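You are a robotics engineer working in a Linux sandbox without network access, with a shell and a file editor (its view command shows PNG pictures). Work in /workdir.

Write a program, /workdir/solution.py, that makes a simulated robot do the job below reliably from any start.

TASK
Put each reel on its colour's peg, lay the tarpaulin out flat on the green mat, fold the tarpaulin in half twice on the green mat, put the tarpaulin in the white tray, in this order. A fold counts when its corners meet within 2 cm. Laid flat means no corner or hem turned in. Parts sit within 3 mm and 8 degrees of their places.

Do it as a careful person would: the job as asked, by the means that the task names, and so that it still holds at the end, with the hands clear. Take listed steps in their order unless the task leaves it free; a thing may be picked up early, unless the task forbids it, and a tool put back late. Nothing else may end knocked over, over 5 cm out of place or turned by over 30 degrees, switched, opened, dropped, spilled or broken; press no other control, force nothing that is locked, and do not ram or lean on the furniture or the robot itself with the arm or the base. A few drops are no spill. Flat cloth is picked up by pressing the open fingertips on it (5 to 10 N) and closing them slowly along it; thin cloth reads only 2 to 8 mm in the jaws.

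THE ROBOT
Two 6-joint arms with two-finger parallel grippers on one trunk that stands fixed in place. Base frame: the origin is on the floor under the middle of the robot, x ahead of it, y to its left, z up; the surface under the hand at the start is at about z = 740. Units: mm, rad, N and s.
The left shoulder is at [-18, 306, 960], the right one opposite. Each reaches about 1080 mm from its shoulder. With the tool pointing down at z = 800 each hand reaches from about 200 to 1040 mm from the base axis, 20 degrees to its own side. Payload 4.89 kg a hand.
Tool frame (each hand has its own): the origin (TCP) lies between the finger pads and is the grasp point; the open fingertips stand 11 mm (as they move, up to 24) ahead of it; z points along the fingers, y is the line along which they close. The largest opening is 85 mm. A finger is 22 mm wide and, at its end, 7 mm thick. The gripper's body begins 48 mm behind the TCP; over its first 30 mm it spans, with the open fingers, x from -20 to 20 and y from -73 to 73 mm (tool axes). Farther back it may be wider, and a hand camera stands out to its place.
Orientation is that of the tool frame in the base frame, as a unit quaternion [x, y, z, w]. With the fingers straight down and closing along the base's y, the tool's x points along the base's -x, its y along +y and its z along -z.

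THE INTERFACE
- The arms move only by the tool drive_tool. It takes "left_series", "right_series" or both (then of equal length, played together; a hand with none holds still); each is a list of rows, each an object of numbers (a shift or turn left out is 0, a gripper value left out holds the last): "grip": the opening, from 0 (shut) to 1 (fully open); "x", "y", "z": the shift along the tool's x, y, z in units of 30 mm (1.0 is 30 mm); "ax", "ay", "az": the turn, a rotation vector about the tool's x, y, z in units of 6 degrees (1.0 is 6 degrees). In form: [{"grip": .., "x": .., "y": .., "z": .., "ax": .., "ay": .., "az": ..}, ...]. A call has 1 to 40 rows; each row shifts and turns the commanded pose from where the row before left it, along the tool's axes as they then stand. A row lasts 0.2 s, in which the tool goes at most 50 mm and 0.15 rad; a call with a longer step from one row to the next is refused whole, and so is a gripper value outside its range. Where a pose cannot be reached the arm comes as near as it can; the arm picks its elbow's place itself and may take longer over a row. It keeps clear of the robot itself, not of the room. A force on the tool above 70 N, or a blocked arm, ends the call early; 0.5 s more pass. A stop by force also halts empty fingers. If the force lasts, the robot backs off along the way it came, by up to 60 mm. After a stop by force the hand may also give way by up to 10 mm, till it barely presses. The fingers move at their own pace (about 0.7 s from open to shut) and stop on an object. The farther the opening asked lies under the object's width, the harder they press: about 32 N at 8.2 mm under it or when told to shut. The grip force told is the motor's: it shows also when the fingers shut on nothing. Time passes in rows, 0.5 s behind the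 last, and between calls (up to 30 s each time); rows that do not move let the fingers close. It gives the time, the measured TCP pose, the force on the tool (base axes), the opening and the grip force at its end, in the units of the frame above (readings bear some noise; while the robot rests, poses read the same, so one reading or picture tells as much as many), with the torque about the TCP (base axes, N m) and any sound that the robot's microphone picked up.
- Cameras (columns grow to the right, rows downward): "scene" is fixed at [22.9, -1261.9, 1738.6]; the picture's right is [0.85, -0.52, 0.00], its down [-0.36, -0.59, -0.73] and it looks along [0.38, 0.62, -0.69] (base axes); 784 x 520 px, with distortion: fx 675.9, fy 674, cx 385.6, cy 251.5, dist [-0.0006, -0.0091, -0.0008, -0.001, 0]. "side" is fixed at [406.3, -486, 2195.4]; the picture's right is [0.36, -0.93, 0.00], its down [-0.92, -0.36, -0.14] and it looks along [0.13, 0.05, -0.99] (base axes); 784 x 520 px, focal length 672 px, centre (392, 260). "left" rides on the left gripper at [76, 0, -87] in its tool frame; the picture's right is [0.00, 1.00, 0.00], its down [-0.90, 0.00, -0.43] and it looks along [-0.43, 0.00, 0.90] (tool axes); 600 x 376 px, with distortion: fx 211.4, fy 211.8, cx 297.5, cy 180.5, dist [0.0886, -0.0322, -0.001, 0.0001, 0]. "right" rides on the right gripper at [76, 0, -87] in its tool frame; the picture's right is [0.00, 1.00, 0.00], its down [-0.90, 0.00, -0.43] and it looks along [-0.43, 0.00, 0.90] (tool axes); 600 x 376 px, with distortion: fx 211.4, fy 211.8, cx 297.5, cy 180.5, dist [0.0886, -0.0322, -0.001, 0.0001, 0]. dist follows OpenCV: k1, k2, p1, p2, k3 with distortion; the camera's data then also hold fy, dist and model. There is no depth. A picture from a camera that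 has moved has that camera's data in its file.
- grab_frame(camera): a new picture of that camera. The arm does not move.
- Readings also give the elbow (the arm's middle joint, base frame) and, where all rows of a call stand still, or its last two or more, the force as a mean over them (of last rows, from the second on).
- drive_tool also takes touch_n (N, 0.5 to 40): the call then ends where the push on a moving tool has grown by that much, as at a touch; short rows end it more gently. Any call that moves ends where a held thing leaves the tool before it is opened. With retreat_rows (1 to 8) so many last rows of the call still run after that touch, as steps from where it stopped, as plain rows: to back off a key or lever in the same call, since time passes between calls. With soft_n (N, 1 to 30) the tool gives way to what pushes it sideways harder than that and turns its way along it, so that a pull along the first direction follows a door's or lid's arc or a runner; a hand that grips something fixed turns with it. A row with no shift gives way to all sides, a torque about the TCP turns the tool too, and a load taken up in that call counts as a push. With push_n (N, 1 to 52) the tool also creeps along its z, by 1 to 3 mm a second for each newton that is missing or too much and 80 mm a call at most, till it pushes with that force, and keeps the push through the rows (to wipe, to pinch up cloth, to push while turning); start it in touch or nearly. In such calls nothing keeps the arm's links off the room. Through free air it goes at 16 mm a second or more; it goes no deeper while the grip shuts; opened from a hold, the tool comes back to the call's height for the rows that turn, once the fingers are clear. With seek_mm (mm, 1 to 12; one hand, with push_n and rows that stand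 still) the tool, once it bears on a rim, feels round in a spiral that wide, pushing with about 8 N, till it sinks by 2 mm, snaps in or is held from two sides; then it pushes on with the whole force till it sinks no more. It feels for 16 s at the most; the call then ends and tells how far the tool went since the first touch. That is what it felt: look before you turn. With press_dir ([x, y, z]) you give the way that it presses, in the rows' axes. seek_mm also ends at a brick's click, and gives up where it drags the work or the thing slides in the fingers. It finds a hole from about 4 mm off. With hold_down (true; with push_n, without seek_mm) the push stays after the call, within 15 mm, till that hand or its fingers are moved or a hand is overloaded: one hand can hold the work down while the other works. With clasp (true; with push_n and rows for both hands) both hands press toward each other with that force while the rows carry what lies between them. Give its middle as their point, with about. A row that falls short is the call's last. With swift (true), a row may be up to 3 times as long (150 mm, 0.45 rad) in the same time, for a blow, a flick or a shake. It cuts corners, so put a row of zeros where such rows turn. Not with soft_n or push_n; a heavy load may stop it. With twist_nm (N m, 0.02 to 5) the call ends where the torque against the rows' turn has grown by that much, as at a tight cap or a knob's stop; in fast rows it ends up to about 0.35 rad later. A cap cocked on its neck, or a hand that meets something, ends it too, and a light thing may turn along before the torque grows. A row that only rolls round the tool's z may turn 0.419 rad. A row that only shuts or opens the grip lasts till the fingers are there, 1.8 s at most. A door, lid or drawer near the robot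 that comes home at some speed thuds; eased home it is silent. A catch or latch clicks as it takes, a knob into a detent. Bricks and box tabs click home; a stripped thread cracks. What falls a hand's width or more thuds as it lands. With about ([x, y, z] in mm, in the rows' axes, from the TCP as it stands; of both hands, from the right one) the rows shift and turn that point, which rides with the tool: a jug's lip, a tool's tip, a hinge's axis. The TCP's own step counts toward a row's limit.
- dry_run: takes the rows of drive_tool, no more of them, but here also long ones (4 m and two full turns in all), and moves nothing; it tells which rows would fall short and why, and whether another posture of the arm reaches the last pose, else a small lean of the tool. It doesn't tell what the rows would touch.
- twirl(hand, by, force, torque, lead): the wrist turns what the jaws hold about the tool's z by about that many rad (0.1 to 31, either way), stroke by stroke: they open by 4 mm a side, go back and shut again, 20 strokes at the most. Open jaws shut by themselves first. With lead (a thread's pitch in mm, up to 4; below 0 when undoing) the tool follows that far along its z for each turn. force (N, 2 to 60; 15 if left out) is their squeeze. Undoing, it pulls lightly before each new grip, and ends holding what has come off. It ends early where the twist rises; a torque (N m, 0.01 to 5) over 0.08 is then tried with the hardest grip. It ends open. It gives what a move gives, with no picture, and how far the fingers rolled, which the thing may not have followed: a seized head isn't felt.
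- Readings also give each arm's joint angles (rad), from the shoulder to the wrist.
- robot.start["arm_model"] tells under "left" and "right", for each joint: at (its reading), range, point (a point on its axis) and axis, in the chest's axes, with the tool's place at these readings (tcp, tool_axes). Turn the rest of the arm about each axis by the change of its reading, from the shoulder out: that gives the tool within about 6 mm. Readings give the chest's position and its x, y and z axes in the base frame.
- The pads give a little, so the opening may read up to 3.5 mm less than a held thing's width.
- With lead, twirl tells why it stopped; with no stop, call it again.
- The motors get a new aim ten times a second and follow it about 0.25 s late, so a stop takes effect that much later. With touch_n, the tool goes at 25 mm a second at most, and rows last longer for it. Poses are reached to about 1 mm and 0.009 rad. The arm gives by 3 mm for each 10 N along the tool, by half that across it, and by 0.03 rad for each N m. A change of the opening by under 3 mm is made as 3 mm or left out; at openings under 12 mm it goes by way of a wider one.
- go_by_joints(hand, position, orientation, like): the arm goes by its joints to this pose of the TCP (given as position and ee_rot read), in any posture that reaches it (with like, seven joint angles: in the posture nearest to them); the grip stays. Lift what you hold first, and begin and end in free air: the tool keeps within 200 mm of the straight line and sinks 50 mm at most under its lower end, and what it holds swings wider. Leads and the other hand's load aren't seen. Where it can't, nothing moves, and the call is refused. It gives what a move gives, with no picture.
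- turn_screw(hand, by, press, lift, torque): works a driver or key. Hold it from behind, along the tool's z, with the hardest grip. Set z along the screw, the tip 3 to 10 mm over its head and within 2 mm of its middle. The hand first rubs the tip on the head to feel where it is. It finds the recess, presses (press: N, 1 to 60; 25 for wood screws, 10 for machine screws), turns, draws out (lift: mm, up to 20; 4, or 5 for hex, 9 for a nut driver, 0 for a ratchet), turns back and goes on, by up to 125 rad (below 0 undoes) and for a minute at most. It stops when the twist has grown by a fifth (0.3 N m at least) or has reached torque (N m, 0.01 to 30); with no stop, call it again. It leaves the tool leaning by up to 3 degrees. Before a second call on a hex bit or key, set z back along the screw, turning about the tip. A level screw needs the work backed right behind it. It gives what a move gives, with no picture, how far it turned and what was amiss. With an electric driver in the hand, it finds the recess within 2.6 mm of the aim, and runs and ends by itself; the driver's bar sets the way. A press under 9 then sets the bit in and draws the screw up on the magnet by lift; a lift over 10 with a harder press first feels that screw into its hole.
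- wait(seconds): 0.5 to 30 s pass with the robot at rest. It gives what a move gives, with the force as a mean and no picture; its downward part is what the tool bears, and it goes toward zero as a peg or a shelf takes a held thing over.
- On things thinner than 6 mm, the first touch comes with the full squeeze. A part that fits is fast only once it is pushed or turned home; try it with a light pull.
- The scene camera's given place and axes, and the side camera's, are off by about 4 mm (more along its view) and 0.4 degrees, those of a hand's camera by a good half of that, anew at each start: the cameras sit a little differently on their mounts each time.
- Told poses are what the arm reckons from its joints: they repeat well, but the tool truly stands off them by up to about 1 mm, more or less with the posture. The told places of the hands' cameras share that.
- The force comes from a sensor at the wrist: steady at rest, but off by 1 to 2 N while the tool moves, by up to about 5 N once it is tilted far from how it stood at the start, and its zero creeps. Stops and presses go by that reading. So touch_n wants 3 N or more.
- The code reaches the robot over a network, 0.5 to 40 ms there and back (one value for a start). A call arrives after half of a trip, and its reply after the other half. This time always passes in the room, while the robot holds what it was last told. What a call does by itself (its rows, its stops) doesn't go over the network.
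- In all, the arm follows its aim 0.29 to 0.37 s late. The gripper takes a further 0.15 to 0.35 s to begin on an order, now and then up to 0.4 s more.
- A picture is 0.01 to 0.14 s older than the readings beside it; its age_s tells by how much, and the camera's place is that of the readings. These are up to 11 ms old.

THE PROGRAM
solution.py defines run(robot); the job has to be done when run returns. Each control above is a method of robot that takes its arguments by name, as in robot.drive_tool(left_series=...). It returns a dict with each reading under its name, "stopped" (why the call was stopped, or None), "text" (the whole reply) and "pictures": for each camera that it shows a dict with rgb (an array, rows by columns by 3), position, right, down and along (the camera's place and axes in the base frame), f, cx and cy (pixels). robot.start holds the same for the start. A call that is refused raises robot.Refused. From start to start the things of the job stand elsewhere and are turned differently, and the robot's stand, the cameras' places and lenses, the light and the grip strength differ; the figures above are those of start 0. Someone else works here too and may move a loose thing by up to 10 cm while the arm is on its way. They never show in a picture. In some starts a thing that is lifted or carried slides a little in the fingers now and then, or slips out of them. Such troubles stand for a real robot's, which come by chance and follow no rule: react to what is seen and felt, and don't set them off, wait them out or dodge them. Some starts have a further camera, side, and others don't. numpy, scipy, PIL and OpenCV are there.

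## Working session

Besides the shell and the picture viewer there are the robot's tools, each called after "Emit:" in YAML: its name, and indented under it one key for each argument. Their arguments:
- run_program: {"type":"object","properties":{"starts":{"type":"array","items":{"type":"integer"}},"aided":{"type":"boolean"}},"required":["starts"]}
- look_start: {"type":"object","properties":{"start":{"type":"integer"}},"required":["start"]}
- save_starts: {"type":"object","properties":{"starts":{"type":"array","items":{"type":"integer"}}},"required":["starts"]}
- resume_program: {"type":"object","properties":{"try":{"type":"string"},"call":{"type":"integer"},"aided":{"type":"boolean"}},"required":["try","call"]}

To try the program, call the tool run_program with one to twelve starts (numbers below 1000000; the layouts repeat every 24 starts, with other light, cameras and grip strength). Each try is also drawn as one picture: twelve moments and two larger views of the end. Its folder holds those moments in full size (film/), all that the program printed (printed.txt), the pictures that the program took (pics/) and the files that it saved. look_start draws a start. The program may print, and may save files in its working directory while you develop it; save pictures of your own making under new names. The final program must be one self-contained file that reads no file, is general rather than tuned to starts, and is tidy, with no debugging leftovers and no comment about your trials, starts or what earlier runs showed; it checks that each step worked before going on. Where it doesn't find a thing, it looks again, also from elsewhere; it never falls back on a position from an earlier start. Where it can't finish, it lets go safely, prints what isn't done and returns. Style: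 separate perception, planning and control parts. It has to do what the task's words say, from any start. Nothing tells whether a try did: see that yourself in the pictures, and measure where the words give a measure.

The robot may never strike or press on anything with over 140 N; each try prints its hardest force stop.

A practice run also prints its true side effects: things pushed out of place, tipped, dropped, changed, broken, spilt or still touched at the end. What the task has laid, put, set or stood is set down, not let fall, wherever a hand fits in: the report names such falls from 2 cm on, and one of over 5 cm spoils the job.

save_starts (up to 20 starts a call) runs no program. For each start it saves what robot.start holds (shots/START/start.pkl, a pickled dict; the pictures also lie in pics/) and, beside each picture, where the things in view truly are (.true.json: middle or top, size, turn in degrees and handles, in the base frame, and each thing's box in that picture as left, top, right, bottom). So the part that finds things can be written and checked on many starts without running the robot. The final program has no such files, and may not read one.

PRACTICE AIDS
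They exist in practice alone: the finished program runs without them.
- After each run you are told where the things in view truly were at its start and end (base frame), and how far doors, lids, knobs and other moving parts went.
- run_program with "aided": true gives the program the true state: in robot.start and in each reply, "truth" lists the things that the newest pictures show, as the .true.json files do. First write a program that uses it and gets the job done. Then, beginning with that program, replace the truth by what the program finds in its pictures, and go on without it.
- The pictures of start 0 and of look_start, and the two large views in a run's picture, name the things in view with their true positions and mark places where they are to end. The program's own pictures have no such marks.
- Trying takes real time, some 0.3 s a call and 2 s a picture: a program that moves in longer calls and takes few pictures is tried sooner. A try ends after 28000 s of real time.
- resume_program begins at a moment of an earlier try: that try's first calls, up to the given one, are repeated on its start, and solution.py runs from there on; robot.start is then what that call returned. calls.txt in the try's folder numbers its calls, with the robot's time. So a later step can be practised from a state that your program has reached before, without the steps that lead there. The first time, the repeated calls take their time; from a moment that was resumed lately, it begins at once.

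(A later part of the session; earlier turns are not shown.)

```bash
cd /workdir; wc -l dev/src/*; cat dev/src/a_head.py; cat dev/build.sh; cat dev/lg.sh
```

```text
  161 dev/src/a_head.py
  353 dev/src/b_perception.py
  502 dev/src/c_planning.py
  280 dev/src/d_control.py
  393 dev/src/e_job.py
   98 dev/src/z_harness.py
 1787 total
"""Put the reels on their pegs, then lay out, fold and stow the tarpaulin.

Lengths are in mm, angles in rad, and places in the robot's base frame.
"""
import copy
import itertools
import math
import re
from collections import namedtuple

import cv2
import numpy as np
from scipy.ndimage import gaussian_filter1d
from scipy.optimize import least_squares
from scipy.spatial.transform import Rotation

# The things of the job.
TABLE_Z = 740.0
MAT_Z = TABLE_Z + 2
MAT_SIZE = (330.0, 410.0)
TRAY_FLOOR_Z = TABLE_Z + 5
TRAY_RIM_Z = TABLE_Z + 36
TRAY_SIZE = (330.0, 210.0)
BAY_SIZE = (240.0, 198.0)
PEG_TOP_Z = TABLE_Z + 39
PEGS_TO_TRAY = 125.0
PEGS_TO_BAY = 163.0
PEGS_TO_DIVIDER = 39.0
WALL = 4.0
PEG_RADIUS = 5.0
DISC_RADIUS = 17.9
REEL_RADIUS = 14.5
REEL_HEIGHT = 26.0
TARP_SIZE = (270.0, 360.0)
COLOURS = ('black', 'green', 'yellow', 'red')

# The robot.
HANDS = ('left', 'right')
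FULL_OPENING = 85.0
CAMERA_IN_TOOL = np.array([76.0, 0.0, -87.0])


class Failed(Exception):
    """A step did not work."""


# ======================================================================
# Geometry
# ======================================================================

UP = np.array([0.0, 0.0, 1.0])
Pose = namedtuple('Pose', 'p R')


def length(vector):
    return math.sqrt(vector @ vector)


def unit(vector):
    return vector / length(vector)


def heading(angle):
    return np.array([math.cos(angle), math.sin(angle), 0.0])


def bearing(vector):
    return math.atan2(vector[1], vector[0])


def left_of(vector):
    return np.array([-vector[1], vector[0], 0.0])


def wrap(angle):
    return (angle + math.pi) % (2 * math.pi) - math.pi


def at_height(point, z):
    return np.array([point[0], point[1], z])


def apart(first, second):
    """Distance between two points, seen from above."""
    return math.hypot(first[0] - second[0], first[1] - second[1])


def turn(rotation_vector):
    return cv2.Rodrigues(np.asarray(rotation_vector, float))[0]


def tilt(lean):
    """The rotation that tips downward fingers toward the level vector lean, by its length."""
    return turn(-left_of(lean))


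def pointing(yaw, lean=(0.0, 0.0)):
    """Tool axes with the fingers down and the camera behind them, seen along yaw."""
    ahead = heading(yaw)
    return tilt(lean) @ np.column_stack([-ahead, left_of(ahead), -UP])


def yaw_and_lean(axes):
    """The inverse of pointing()."""
    lean = heading(bearing(axes[:, 2])) * math.acos(min(1.0, -axes[2, 2]))
    return bearing(-tilt(-lean) @ axes[:, 0]), lean


def finger_length(opening):
    """How far the fingertips stand ahead of the TCP at this opening."""
    return math.sqrt(57.5 ** 2 - (opening / 2 - 5.6) ** 2) - 33


def tips_at(point, axes, opening=0.0):
    """The pose that has the middle between the fingertips at point."""
    return Pose(point - axes[:, 2] * finger_length(opening), axes)


def raised(pose, height):
    return Pose(pose.p + height * UP, pose.R)


class Rect:
    """A level rectangle with axes u and v; v points to the left of u."""

    def __init__(self, centre, angle, size):
        self.centre = at_height(centre, 0.0)
        self.angle = angle
        self.size = np.array(size, float)
        self.u = heading(angle)
        self.v = left_of(self.u)

    @classmethod
    def around(cls, points):
        centre, size, degrees = cv2.minAreaRect(np.float32(points[:, :2]))
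        return cls(centre, math.radians(degrees), size)

    def at(self, a, b, z=0.0):
        return self.centre + a * self.u + b * self.v + z * UP

    def local(self, points):
        return (points - self.centre) @ np.column_stack([self.u, self.v])

    def corners(self):
        return np.array([self.at(*(self.size / 2 * signs))
                         for signs in ((-1, -1), (1, -1), (1, 1), (-1, 1))])

    def margin(self, points):
        """How far inside the rectangle the outermost of the points lies."""
        return float(np.min(self.size / 2 - np.abs(self.local(points))))

    def grown(self, margin):
        return Rect(self.centre, self.angle, self.size + 2 * margin)

    def facing(self, direction):
        """The same rectangle, with u along the side that is nearest to direction."""
        quarters = round(wrap(bearing(direction) - self.angle) / (math.pi / 2))
        size = self.size[::-1] if quarters % 2 else self.size
        return Rect(self.centre, self.angle + quarters * math.pi / 2, size)


#!/bin/bash
# build.sh [variant file] : dev build ; build.sh final : clean build
cd /workdir
if [ "$1" = final ]; then cat dev/src/[a-e]_*.py > solution.py; else cat dev/src/[a-e]_*.py dev/src/z_harness.py ${1:-dev/v0.py} > solution.py; fi
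python3 -c "import ast;ast.parse(open('/workdir/solution.py').read())" && wc -l solution.py; date
#!/bin/bash
for d in /workdir/runs/$1*; do grep -E "^(${P:-LAYOUT|TARP f[12]|OFFS|WANT|HOLD|SHIFT|PRINT|CRASH|TENT|END})" $d/log.txt | sed -e 's/np.float64//g; s/array//g; s/ exp \[\[[^]]*\][^]]*\]\]//; s/ top \([0-9.]*\) open [0-9.]* {.*} MAX/ top \1 MAX/; s/ true .*span/ span/; s/, /,/g' | cut -c1-${2:-200}; grep STOP $d/log.txt | cut -c1-300; done
```

```bash
cd /workdir; cat dev/src/c_planning.py
```

```text
# ======================================================================
# Planning
# ======================================================================

REEL_OPENING = 50.0
REEL_GRIP = 21.0
REEL_RELEASE = 38.0
REEL_CARRY_Z = PEG_TOP_Z + 10 + REEL_HEIGHT / 2
TIPPING_LEAN = 1.13
SLIDE_OPENING = 42.0
SLIDE_INSET = 34.0
FOLD_OPENING = 42.0
FOLD_INSET = 12.0
FOLD_SKEW = 0.3
TENT_HEIGHT = 50.0
LAY_LEAN = 0.5
LAY_HEIGHT = 7.0
OVERHANG = 25.0
HEM_INSET = 20.0
SCOOP_LEAN = 0.7
SCOOP_DEPTH = 40.0
SCOOP_GAP = 5.0
HEM_LEAN = 0.4
HEM_HEIGHT = 12.0
PEAK = 2.0
ROW_SHARE = 0.42
OWN_SHARE = 0.7

ReelPlan = namedtuple('ReelPlan', 'hand yaw pick_axes place_axes')
RescuePlan = namedtuple('RescuePlan', 'hand pick lean opening place yaw')
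SlidePlan = namedtuple('SlidePlan', 'paths result')
PinchPlan = namedtuple('PinchPlan', 'spots axes direction track result')
Station = namedtuple('Station', 'point angle lean opening', defaults=[0.0])
Hold = namedtuple('Hold', 'span slants')


class Arm:
    """The inverse kinematics of one arm, elbow up, as spheres that cover its links."""

    UPPER_ARM, FOREARM, WRIST_OFFSET, WRIST, TOOL = 425.0, 392.0, 134.0, 100.0, 242.0
    STRETCH = 803.0
    ROLL = 2.85
    RADII = np.array([65, 65, 50, 48, 62, 60, 60, 45, 38, 38, 28])

    def __init__(self, hand, start):
        self.base = np.array(start['arm_model'][hand]['point'][0]) + start['chest position']
        self.side = 1 if hand == 'left' else -1

    def facing(self, pose):
        """The bearing of the arm's plane."""
        wrist = pose.p - self.TOOL * pose.R[:, 2] - self.base
        return bearing(wrist) + self.side * math.asin(min(1.0, self.WRIST_OFFSET / math.hypot(*wrist[:2])))

    def links(self, pose, reserve=0.0):
        """Centres of the spheres, or None where the arm cannot take the pose."""
        x, y, z = pose.R.T
        ahead = heading(self.facing(pose))
        outward = self.side * left_of(ahead)
        wrist_axis = unit((z @ ahead) * UP - z[2] * ahead)
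        wrist = pose.p - self.TOOL * z
        bend = wrist - self.WRIST * wrist_axis
        end = bend + self.WRIST_OFFSET * outward
        span = length(end - self.base)
        if not 140 < span < self.STRETCH - reserve or x @ wrist_axis > -math.cos(self.ROLL):
            return None
        slope = math.atan2(end[2] - self.base[2], (end - self.base) @ ahead) + math.acos(
            (span ** 2 + self.UPPER_ARM ** 2 - self.FOREARM ** 2) / (2 * span * self.UPPER_ARM))
        elbow = self.base + self.UPPER_ARM * (math.cos(slope) * ahead + math.sin(slope) * UP)
        return np.array([elbow - 138 * outward, elbow, (2 * elbow + end) / 3, (elbow + 2 * end) / 3, end, bend, wrist,
                         pose.p - 150 * z, pose.p - 75 * z + 35 * y, pose.p - 75 * z - 35 * y,
                         pose.p + pose.R @ CAMERA_IN_TOOL])


class Workspace:
    """Where the arms may be: in reach, clear of each other, and short of whatever is behind the tarpaulin."""

    def __init__(self, start, mat, tarp):
        self.arms = {hand: Arm(hand, start) for hand in HANDS}
        self.mat = mat
        self.limit = mat.local(tarp)[1] + 100

    def hands_near(self, point):
        return sorted(HANDS, key=lambda hand: apart(self.arms[hand].base, point))

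    def fits(self, hand, poses, reserve=0.0):
        for pose in poses:
            links = self.arms[hand].links(pose, reserve)
            if links is None or np.max(self.mat.local(links)[:, 1] + Arm.RADII) > self.limit - reserve:
                return False
        return True

    def gap(self, poses):
        """The room between the two arms at {hand: pose}."""
        left, right = (self.arms[hand].links(poses[hand], -13) for hand in HANDS)
        if left is None or right is None:
            return math.inf
        return np.min(np.linalg.norm(left[:, None] - right, axis=-1) - Arm.RADII[:, None] - Arm.RADII)

    def routes(self, starts, goals):
        """Straight ways between poses, {hand: poses}, on which no wrist rolls through its stop."""
        ends = {}
        for hand, goal in goals.items():
            ends[hand] = []
            for pose in (starts[hand], goal):
                yaw, lean = yaw_and_lean(pose.R)
                facing = self.arms[hand].facing(pose)
                ends[hand].append(np.array([*pose.p, facing + wrap(yaw - facing), *lean]))
        parts = max(math.ceil(max(length(b[:3] - a[:3]) / 120, length(b[3:] - a[3:]) / 0.42, 1))
                    for a, b in ends.values())
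        return {hand: [Pose(x[:3], pointing(x[3], x[4:])) for x in np.linspace(a, b, parts + 1)[1:]]
                for hand, (a, b) in ends.items()}

    def parking(self, hand, now, other, other_poses):
        """A drawn-in pose, as near to the present one as leaves the other arm room."""
        base = self.arms[hand].base
        options = []
        for swing in np.arange(-0.9, 1.0, 0.15):
            angle = bearing(now.p - base) + swing
            pose = Pose(at_height(base + 410 * heading(angle), TABLE_Z + 300), pointing(angle))
            if abs(angle) < 1.2 and self.fits(hand, [pose]):
                room = min(self.gap({hand: pose, other: theirs}) for theirs in other_poses)
                options.append((min(room, 130) - 20 * abs(swing), pose))
        return max(options, key=lambda option: option[0])[1] if options else now

    def look_pose(self, hand, point, height, yaw, ahead=0.0):
        """A pose with the camera at this height over point, leaning out as far as the reach demands."""
        outward = heading(bearing(point - self.arms[hand].base))
        for lean in np.arange(0, 0.62, 0.05):
            axes = pointing(yaw, lean * outward)
            pose = Pose(point - axes @ (CAMERA_IN_TOOL + [-ahead, 0, height]), axes)
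            if self.fits(hand, [pose], reserve=5):
                return pose
        return None


def cheapest(options):
    """The plan of the cheapest (cost, plan), or None if there is none."""
    return min(options, key=lambda option: option[0], default=(0, None))[1]


def reel_pose(centre, axes):
    """The pose in which the pads hold the upper part of an upright reel with this centre."""
    return Pose(centre + 3 * UP - 13 * axes[:, 2], axes)


def camera_over(point, pose):
    """The pose shifted level so that its camera is over point."""
    return Pose(at_height(point - pose.R @ CAMERA_IN_TOOL, pose.p[2]), pose.R)


def plan_reel(space, hands, reel, peg, others, tray):
    """The hand and the tool's axes for taking the reel and for setting it on its peg."""
    def usable(hand, place, axes):
        high = reel_pose(at_height(place, REEL_CARRY_Z), axes)
        low = reel_pose(at_height(place, MAT_Z + REEL_HEIGHT / 2), axes)
        return space.fits(hand, [low, high, camera_over(place, high)], reserve=5)

    def finger_room(yaw):
        fingers = [reel + side * (REEL_OPENING / 2 + 6) * left_of(heading(yaw)) for side in (-1, 1)]
        return min([apart(finger, other) - REEL_RADIUS for finger in fingers for other in others]
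                   + [abs(tray.outline.margin(finger)) for finger in fingers] + [40])

    to_reel = math.copysign(1, tray.outline.v @ (reel - peg))
    along_row = [tray.outline.angle + side * math.pi / 2 + slant
                 for slant in (0, 0.3, -0.3, 0.6, -0.6) for side in (to_reel, -to_reel)]
    for lean, hand in itertools.product((0.0, 0.17, 0.34), hands):
        def axes(yaw, lean=lean):
            return pointing(yaw, lean * heading(yaw))
        place = next((yaw for yaw in along_row if usable(hand, peg, axes(yaw))), None)
        if place is None:
            continue
        picks = [place + change for change in np.linspace(-math.pi, math.pi, 25)]
        picks = [yaw for yaw in picks if finger_room(yaw) > 14 and usable(hand, reel, axes(yaw))]
        if picks:
            pick = max(picks, key=lambda yaw, place=place: finger_room(yaw) - 4 * abs(yaw - place))
            return ReelPlan(hand, pick, axes(pick), axes(place))
    return None


def rescue_pose(centre, yaw, lean=0.0):
    """The pose in which the pads reach a little past the reel's middle; a lean leaves the camera uppermost."""
    axes = pointing(yaw, -lean * heading(yaw))
    return Pose(centre - 16 * axes[:, 2] + 4 * lean * UP, axes)


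def plan_rescue(space, hands, reel, upright, columns, tray):
    """How to take a fallen or far reel from among the columns, each (place, radius), and where to put it down."""
    def finger_room(centre, yaw, opening):
        fingers = [Rect(centre + side * (opening / 2 + 4) * left_of(heading(yaw)), yaw, (22, 8)) for side in (-1, 1)]
        rooms = [length(np.maximum(abs(finger.local(place)) - finger.size / 2, 0)) - radius
                 for finger in fingers for place, radius in columns]
        for corner in np.vstack([finger.corners() for finger in fingers]):
            inside = tray.outline.margin(corner)
            divider = abs(tray.outline.local(corner)[0] + PEGS_TO_TRAY - PEGS_TO_DIVIDER) if inside > 0 else math.inf
            rooms.append(min(abs(inside - WALL / 2), divider) - WALL / 2)
        return min(rooms + [8])

    z = (TRAY_FLOOR_Z if tray.outline.margin(reel.centre) > 0 else MAT_Z) + REEL_RADIUS
    yaws = reel.angle + np.linspace(0, 2 * math.pi, 24 if upright else 4, endpoint=False)
    picks = []
    for yaw, shift, opening in itertools.product(yaws, [0] if upright else np.linspace(-9, 9, 7), (44.0, 35.0)):
        centre = at_height(reel.centre + shift * heading(yaw), z)
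        room = finger_room(centre, yaw, opening)
        if room > -1.5:
            picks.append((room - 0.2 * abs(shift) + 0.05 * opening, centre, yaw, opening))
    picks.sort(key=lambda option: -option[0])
    for lean, (_, centre, yaw, opening), hand in itertools.product((0, 0.3, -0.3, 0.6, 0.9), picks, hands):
        pick = rescue_pose(centre, yaw, lean)
        if space.fits(hand, [pick, raised(pick, 60)], reserve=5):
            leans = [lean] if upright or lean else [0, TIPPING_LEAN]
            place = _free_place(space, hand, leans, [place for place, _ in columns])
            if place:
                return RescuePlan(hand, pick, lean, opening, *place)
    return None


def _free_place(space, hand, leans, others):
    """The place on the mat and the yaw that give the leaning hand most room."""
    options = []
    for a, b, yaw in itertools.product(range(-120, 41, 40), range(-120, 81, 40), np.radians(range(0, 360, 45))):
        place = space.mat.at(a, b, MAT_Z + REEL_RADIUS)
        body = [place + distance * heading(yaw) for distance in (0, 50, 100)]
        room = min(apart(point, other) for point in body for other in others)
        options.append((min(room, 110, 2 * space.mat.grown(30).margin(body[-1])) - 0.05 * math.hypot(a, b), place, yaw))
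    for _, place, yaw in sorted(options, key=lambda option: -option[0]):
        poses = [raised(rescue_pose(place, yaw, lean), height) for height in (60, 0) for lean in leans]
        if space.fits(hand, poses, reserve=15):
            if np.min((space.arms[hand].links(poses[-1])[:, 2] - Arm.RADII)[:7]) > PEG_TOP_Z + 10:
                return place, yaw
    return None


def trailing(now, spot, legs):
    """The rectangles that a sheet passes as it trails behind the drawn spot.

    Each leg is (slant, distance): the spot moves at that slant to the line from the sheet's middle.
    """
    hitch = length(spot) + (0.27 * length(now.size)) ** 2 / length(spot)
    slants, steps = np.repeat(np.reshape(legs, (-1, 2)) * [1, 1 / 3], 3, axis=0).T
    swings = steps * np.sin(slants) / hitch
    angles = now.angle + np.cumsum(swings)
    moves = steps * np.exp(1j * (angles - swings / 2 + bearing(spot) + slants))
    centres = complex(*now.at(*spot)[:2]) + np.cumsum(moves) - complex(*spot) * np.exp(1j * angles)
    return [Rect((centre.real, centre.imag), angle, now.size) for centre, angle in zip(centres, angles)]


def _press_paths(space, hand, points, angles):
    """The ways (cost, poses) in which a hand can press on the cloth all along these points."""
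    paths = []
    for lean, quarter in itertools.product((0, 0.2, -0.2, 0.4, -0.4), range(4)):
        yaws = np.array(angles) + quarter * math.pi / 2
        poses = [raised(tips_at(at_height(point, MAT_Z + 2), pointing(yaw, lean * heading(yaw)), SLIDE_OPENING),
                        11 * abs(lean)) for point, yaw in zip(points, yaws)]
        if space.fits(hand, poses + [raised(poses[0], 62)], reserve=5):
            paths.append((abs(lean) + 0.01 * abs(wrap(yaws[0] - space.arms[hand].facing(poses[0]))), poses))
    return sorted(paths, key=lambda path: path[0])


def plan_pull(space, now, goal):
    """One hand presses near the sheet's rim and draws it toward goal; cloth that is pushed or twisted rucks up."""
    start = space.mat.local(now.corners())
    low = np.minimum(start.min(0), -space.mat.size / 2 - (45, 15))
    high = np.maximum(start.max(0), space.mat.size / 2 + (150, 60))

    def misfit(legs, spot, goal):
        corners = np.array([stage.corners() for stage in trailing(now, spot, legs)[2::3]])
        local = space.mat.local(corners)
        beyond = np.maximum(local - high, low - local).clip(0)
        strain = np.sqrt(legs[1::2] + 1) * (0.1 + 0.25 * legs[::2] ** 2)
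        return np.concatenate([(corners[-1] - goal.corners()).ravel() / 2, beyond.ravel(), strain])

    options = []
    for shares, flip in itertools.product(itertools.product((-1, 0, 1), repeat=2), (-math.pi, 0, math.pi)):
        turned = Rect(goal.centre, goal.angle + flip, now.size)
        if any(shares) and abs(turned.angle - now.angle) < 2.2:
            spot = (now.size / 2 - SLIDE_INSET) * shares
            fit = least_squares(misfit, [0, 5] * 3, bounds=([-1.35, 0] * 3, [1.35, 400] * 3), x_scale=[1, 200] * 3,
                                args=(spot, turned), max_nfev=20)
            options.append((fit.cost, spot, [now] + trailing(now, spot, fit.x)))
    plans = []
    for cost, spot, stages in sorted(options, key=lambda option: option[0])[:8]:
        for hand in HANDS:
            paths = _press_paths(space, hand, [stage.at(*spot) for stage in stages], [stage.angle for stage in stages])
            plans += [(cost + 100 * lean, SlidePlan({hand: poses}, stages[-1])) for lean, poses in paths[:1]]
    return cheapest(plans)


def slack(corners, size):
    """How much each side falls short of its length, as [axis][side]."""
    return np.array([[size[0] - apart(corners[0], corners[1]), size[0] - apart(corners[3], corners[2])],
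                     [size[1] - apart(corners[0], corners[3]), size[1] - apart(corners[1], corners[2])]])


def plan_stretch(space, sheet, size, axis):
    """Two hands press near opposite hems and draw the slack out of the sheet, along the side that has most."""
    first, second = slack(sheet.corners, size)[axis].clip(0.1)
    ends = sheet.corners[[[0, 3], [1, 2]] if axis == 0 else [[0, 1], [3, 2]]]
    for share in np.clip(1.5 * (second - first) / (second + first), -1, 1) * np.array([1, 0.6, 0.3, 0]):
        weight = 0.5 + share * (0.5 - SLIDE_INSET / size[1 - axis])
        hems = [at_height((1 - weight) * one + weight * other, 0) for one, other in ends]
        outward = unit(hems[1] - hems[0])
        travel = max(0.0, size[axis] - apart(*hems)) / 2 + 3
        lines = [[hem + side * outward * distance for distance in (-SLIDE_INSET + 6, -SLIDE_INSET + 6 + travel)]
                 for hem, side in zip(hems, (-1, 1))]
        pairs = [(left[0] + right[0], left[1], right[1]) for order in (lines, lines[::-1])
                 for left, right in itertools.product(*(_press_paths(space, hand, line, [sheet.rect.angle] * 2)
                                                        for hand, line in zip(HANDS, order)))]
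        for _, *paths in sorted(pairs, key=lambda pair: pair[0]):
            if all(space.gap(dict(zip(HANDS, poses))) > 15 for poses in zip(*paths)):
                return SlidePlan(dict(zip(HANDS, paths)), Rect(sheet.rect.centre, sheet.rect.angle, size))
    return None


def track_poses(spot, axes, direction, track):
    """Poses of shut fingers along a track of (advance, height, lean), the fingertips trailing."""
    return [tips_at(spot + advance * direction + height * UP, tilt(-lean * direction) @ axes)
            for advance, height, lean in track]


def fold_line(sheet):
    """The two places to pinch, so that the corners meet when the sheet hangs from them, and half its length."""
    corners = sheet.corners
    first, second = (corners[0] + corners[3]) / 2, (corners[1] + corners[2]) / 2
    middle, across = (first + second) / 2, (corners[3] - corners[0] + corners[2] - corners[1]) / 2
    along = -left_of(unit(across))
    along = unit(along + FOLD_SKEW * (unit(second - first) - along))
    reach, aside = Rect(middle, bearing(along), (0, 0)).local(sheet.outline).T
    spots = []
    for end, inward in ((first, 1), (second, -1)):
        hem = reach[(abs(aside) < 25) & (abs(reach - (end - middle) @ along) < 30)]
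        edge = np.median(hem) if len(hem) else (end - middle) @ along
        spots.append(at_height(middle + along * (edge + inward * FOLD_INSET), MAT_Z + 1))
    return spots, length(across) / 2


def lower_layer_shift(sheet, direction):
    """Which way the lower half of a skewed sheet will stick out, once it is folded and laid down along direction."""
    corners = sheet.corners
    across = corners[3] - corners[0] + corners[2] - corners[1]
    crease = unit(corners[1] - corners[0] + corners[2] - corners[3])
    return crease * (across @ crease) * math.copysign(0.5, across @ direction)


def hang_and_lay(hang, end):
    """The track that lifts a sheet till it hangs, and draws it flat with a shallow touchdown."""
    landing = [(0, hang + 16, 0), (18, hang + 2, 0), (62, hang - 16, 0), (98, hang - 40, 0),
               (58 + hang, LAY_HEIGHT, LAY_LEAN)]
    start = end - landing[-1][0]
    return [(0, TENT_HEIGHT, 0), (0, hang + 20, 0)] + [(start + way, height, lean) for way, height, lean in landing]


def plan_fold(space, sheet, reserve=0.0):
    """Two hands pinch the ends of the fold, lift the sheet and lay its halves down together."""
    spots, half = fold_line(sheet)
    along = unit(spots[1] - spots[0])
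    middle = (spots[0] + spots[1]) / 2
    weak = space.arms[space.hands_near(middle)[1]]
    directions = sorted((left_of(along), -left_of(along)), key=lambda way: way @ (middle - weak.base))
    left_first = apart(spots[0], weak.base) < apart(spots[1], weak.base)
    spots = dict(zip(HANDS, spots if left_first == (weak.side > 0) else spots[::-1]))
    plans = []
    for direction, share in itertools.product(directions, (0.65, 0.8, 0.9, 1.0, 1.1)):
        track = hang_and_lay(half - FOLD_OPENING / 2, share * half - FOLD_OPENING / 2)
        result = Rect(middle + (share - 0.5) * half * direction, bearing(direction),
                      (half, apart(*spots.values()) + 2 * FOLD_INSET))
        if space.mat.margin(result.corners()) < reserve / 2:
            continue
        options = {hand: _fold_holds(space, hand, spot, unit(middle - spot), direction, track, reserve)
                   for hand, spot in spots.items()}
        for left, right in sorted(itertools.product(*options.values()), key=lambda pair: pair[0][0] + pair[1][0]):
            if all(space.gap(dict(zip(HANDS, poses))) > 12 + reserve / 2 for poses in zip(left[2], right[2])):
                axes = dict(zip(HANDS, (left[1], right[1])))
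                plans.append((left[0] + right[0] + 0.01 * share, PinchPlan(spots, axes, direction, track, result)))
                break
    return cheapest(plans)


def _fold_holds(space, hand, spot, inward, direction, track, reserve):
    """The ways (cost, axes, poses) in which one hand can follow the track, leaning along the fold."""
    holds = []
    for flip, lean in itertools.product((0, 1), np.arange(-0.3, 0.51, 0.05)):
        axes = pointing(bearing(inward) + flip * math.pi, lean * inward)
        poses = track_poses(spot, axes, direction, [track[2], (0, 0, 0), track[1], track[-1]])
        if space.fits(hand, poses, reserve):
            holds.append((lean ** 2 + 0.01 * flip, axes, poses))
    return holds


def place_for_fold(space, now):
    """The place on the mat, well in from its edges and toward the farther arm, from which both hands can fold the sheet."""
    weak = space.arms[space.hands_near(space.mat.centre)[1]].base
    places = []
    for quarter, a, b in itertools.product(range(-2, 2), range(-60, 61, 12), range(-96, 97, 12)):
        rotation = wrap(space.mat.angle + quarter * math.pi / 2 - now.angle)
        place = Rect(space.mat.at(a, b), now.angle + rotation, now.size)
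        margin = space.mat.margin(place.corners())
        if margin > 9 and abs(rotation) < 2.2:
            places.append((0.5 * max(apart(place.centre, weak), 850) + 0.2 * apart(place.centre, now.centre)
                           - min(margin, 18) + 60 * abs(rotation) + 5 * rotation, place))
    places = [place for _, place in sorted(places, key=lambda option: option[0])]
    return next((place for place in places[:6] + places[6::7]
                 if plan_fold(space, Sheet(place, place.corners(), place.corners()), reserve=12)), None)


def plan_shift(space, stages, lead):
    """One hand presses on a folded sheet, lead mm from its middle along u, and moves it through the rectangles."""
    steps = stages[:1]
    for now, goal in zip(stages, stages[1:]):
        count = math.ceil(max(abs(goal.angle - now.angle) / 0.3, apart(now.centre, goal.centre) / 60, 1))
        steps += [Rect(now.centre + share * (goal.centre - now.centre), now.angle + share * (goal.angle - now.angle),
                       now.size) for share in np.linspace(0, 1, count + 1)[1:]]
    points, angles = [step.at(lead, 0) for step in steps], [step.angle for step in steps]
    return cheapest([(cost + 0.001 * apart(points[0], space.arms[hand].base), SlidePlan({hand: poses}, steps[-1]))
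                     for hand in HANDS for cost, poses in _press_paths(space, hand, points, angles)[:1]])


def near_hem(sheet):
    """The frame that has its origin in the middle of the sheet's first hem, with u pointing into the sheet."""
    right, left = sheet.corners[[0, 3]]
    return Rect((right + left) / 2, bearing(-left_of(left - right)), (0, apart(right, left)))


def over_the_edge(sheet, edge, side, overhangs):
    """Where the sheet lies when its near corners, right and left, jut out so far over the table's edge at side."""
    hem = near_hem(sheet)
    angle = edge.angle + (overhangs[1] - overhangs[0]) / hem.size[1]
    placed = Rect(edge.at(-np.mean(overhangs), side), angle, hem.size)
    return Rect(placed.at(*hem.local(sheet.rect.centre)), sheet.rect.angle + wrap(angle - hem.angle), sheet.rect.size)


def hem_pose(hand, hold, station):
    """A hand's pose at a station, whose point lies midway between the two hands' lower fingertips."""
    way = heading(station.angle)
    inward = left_of(way) * (-1 if hand == 'left' else 1)
    axes = tilt(station.lean * way) @ pointing(bearing(inward), hold.slants[hand] * inward)
    jaws = math.cos(station.lean) * way + math.sin(station.lean) * UP
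    return tips_at(station.point - hold.span / 2 * inward + station.opening / 2 * jaws, axes, station.opening)


def hem_paths(hold, stations):
    return {hand: [hem_pose(hand, hold, station) for station in stations] for hand in HANDS}


def scoop(grasp):
    """Stations that bring the open lower fingers under the jutting hem and lift it, up to the station grasp."""
    return [Station(grasp.point + way * heading(grasp.angle) + height * UP, grasp.angle, grasp.lean, FULL_OPENING)
            for way, height in ((-45, 60), (-42, -SCOOP_DEPTH), (-2, -SCOOP_DEPTH), (-1, -14), (0, -4))]


def plan_holds(space, span, stations):
    """The ways in which both hands can pass the stations, the most upright first."""
    slants = {hand: [slant for slant in np.arange(-0.5, 0.61, 0.1)
                     if space.fits(hand, hem_paths(Hold(span, dict.fromkeys(HANDS, slant)), stations)[hand])]
              for hand in HANDS}
    for pair in sorted(itertools.product(*slants.values()), key=lambda pair: math.hypot(*pair)):
        hold = Hold(span, dict(zip(HANDS, pair)))
        if all(space.gap(dict(zip(HANDS, poses))) > 12 for poses in zip(*hem_paths(hold, stations).values())):
            yield hold


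def landing_places(sheet, open_hand):
    """Where the near corners, {hand: place}, are to fall in the second fold.

    A skewed sheet cannot meet at both sides, so the misfit is shared out, sparing the side with the loose corners.
    """
    near, far = sheet.corners[[3, 0]], sheet.corners[[2, 1]]
    axis, square = unit((far - near).sum(0)), -left_of(unit(near[0] - near[1] + far[0] - far[1]))
    normal = unit(axis + ROW_SHARE * (square - axis))
    places = near + 2 * np.outer((sheet.rect.centre - near) @ normal, normal)
    places += OWN_SHARE * ((far - places)[HANDS.index(open_hand)] @ normal) * normal
    return dict(zip(HANDS, places))


def fold_over(start, end, peak):
    """Stations that take a hem up to the height peak, which sets the crease, and down to the station end."""
    shape = [(0.04, 25, start.lean), (0.21, peak - 20, start.lean / 3), (0.29, peak, 0),
             (0.45, peak - 8, end.lean / 3), (0.69, peak - 40, end.lean / 1.5)]
    return [Station(at_height(start.point + share * (end.point - start.point), MAT_Z + height),
                    start.angle + share * wrap(end.angle - start.angle), lean) for share, height, lean in shape] + [end]


def into_the_bay(start, sheet, bay):
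    """Stations that lift a sheet by its hem, carry it over the bay and draw it flat on the bay's floor."""
    askew = wrap(bearing(sheet.rect.centre - near_hem(sheet).centre) - start.angle)
    depths, sides = Rect(start.point, start.angle + askew, (0, 0)).local(sheet.corners).T
    hang = depths.max()
    end = bay.at(-30, -(sides.min() + sides.max()) / 2, TRAY_FLOOR_Z)
    clear = TRAY_RIM_Z + hang + 25
    lift = [Station(at_height(start.point + way * heading(start.angle), z), start.angle, start.lean)
            for way, z in ((5, TABLE_Z + 30), (60, TABLE_Z + hang), (90, clear))]
    landing = [(100, clear - TRAY_FLOOR_Z), (100, hang + 5), (72, hang - 12), (30, hang - 50), (0, HEM_HEIGHT + 3)]
    return lift + [Station(end + way * bay.u + height * UP, bay.angle - askew, start.lean) for way, height in landing]


def plan_half_turn(space, now):
    """One hand turns the folded sheet end for end, at the nearest place where it stays on the mat."""
    room = np.maximum(space.mat.size - length(now.size), 0) / 2
    centre = space.mat.at(*np.clip(space.mat.local(now.centre), -room, room))
    plans = (plan_shift(space, [now, Rect(centre, now.angle, now.size), Rect(centre, now.angle + half, now.size)], 0.0)
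             for half in (math.pi, -math.pi))
    return next(filter(None, plans), None)
```

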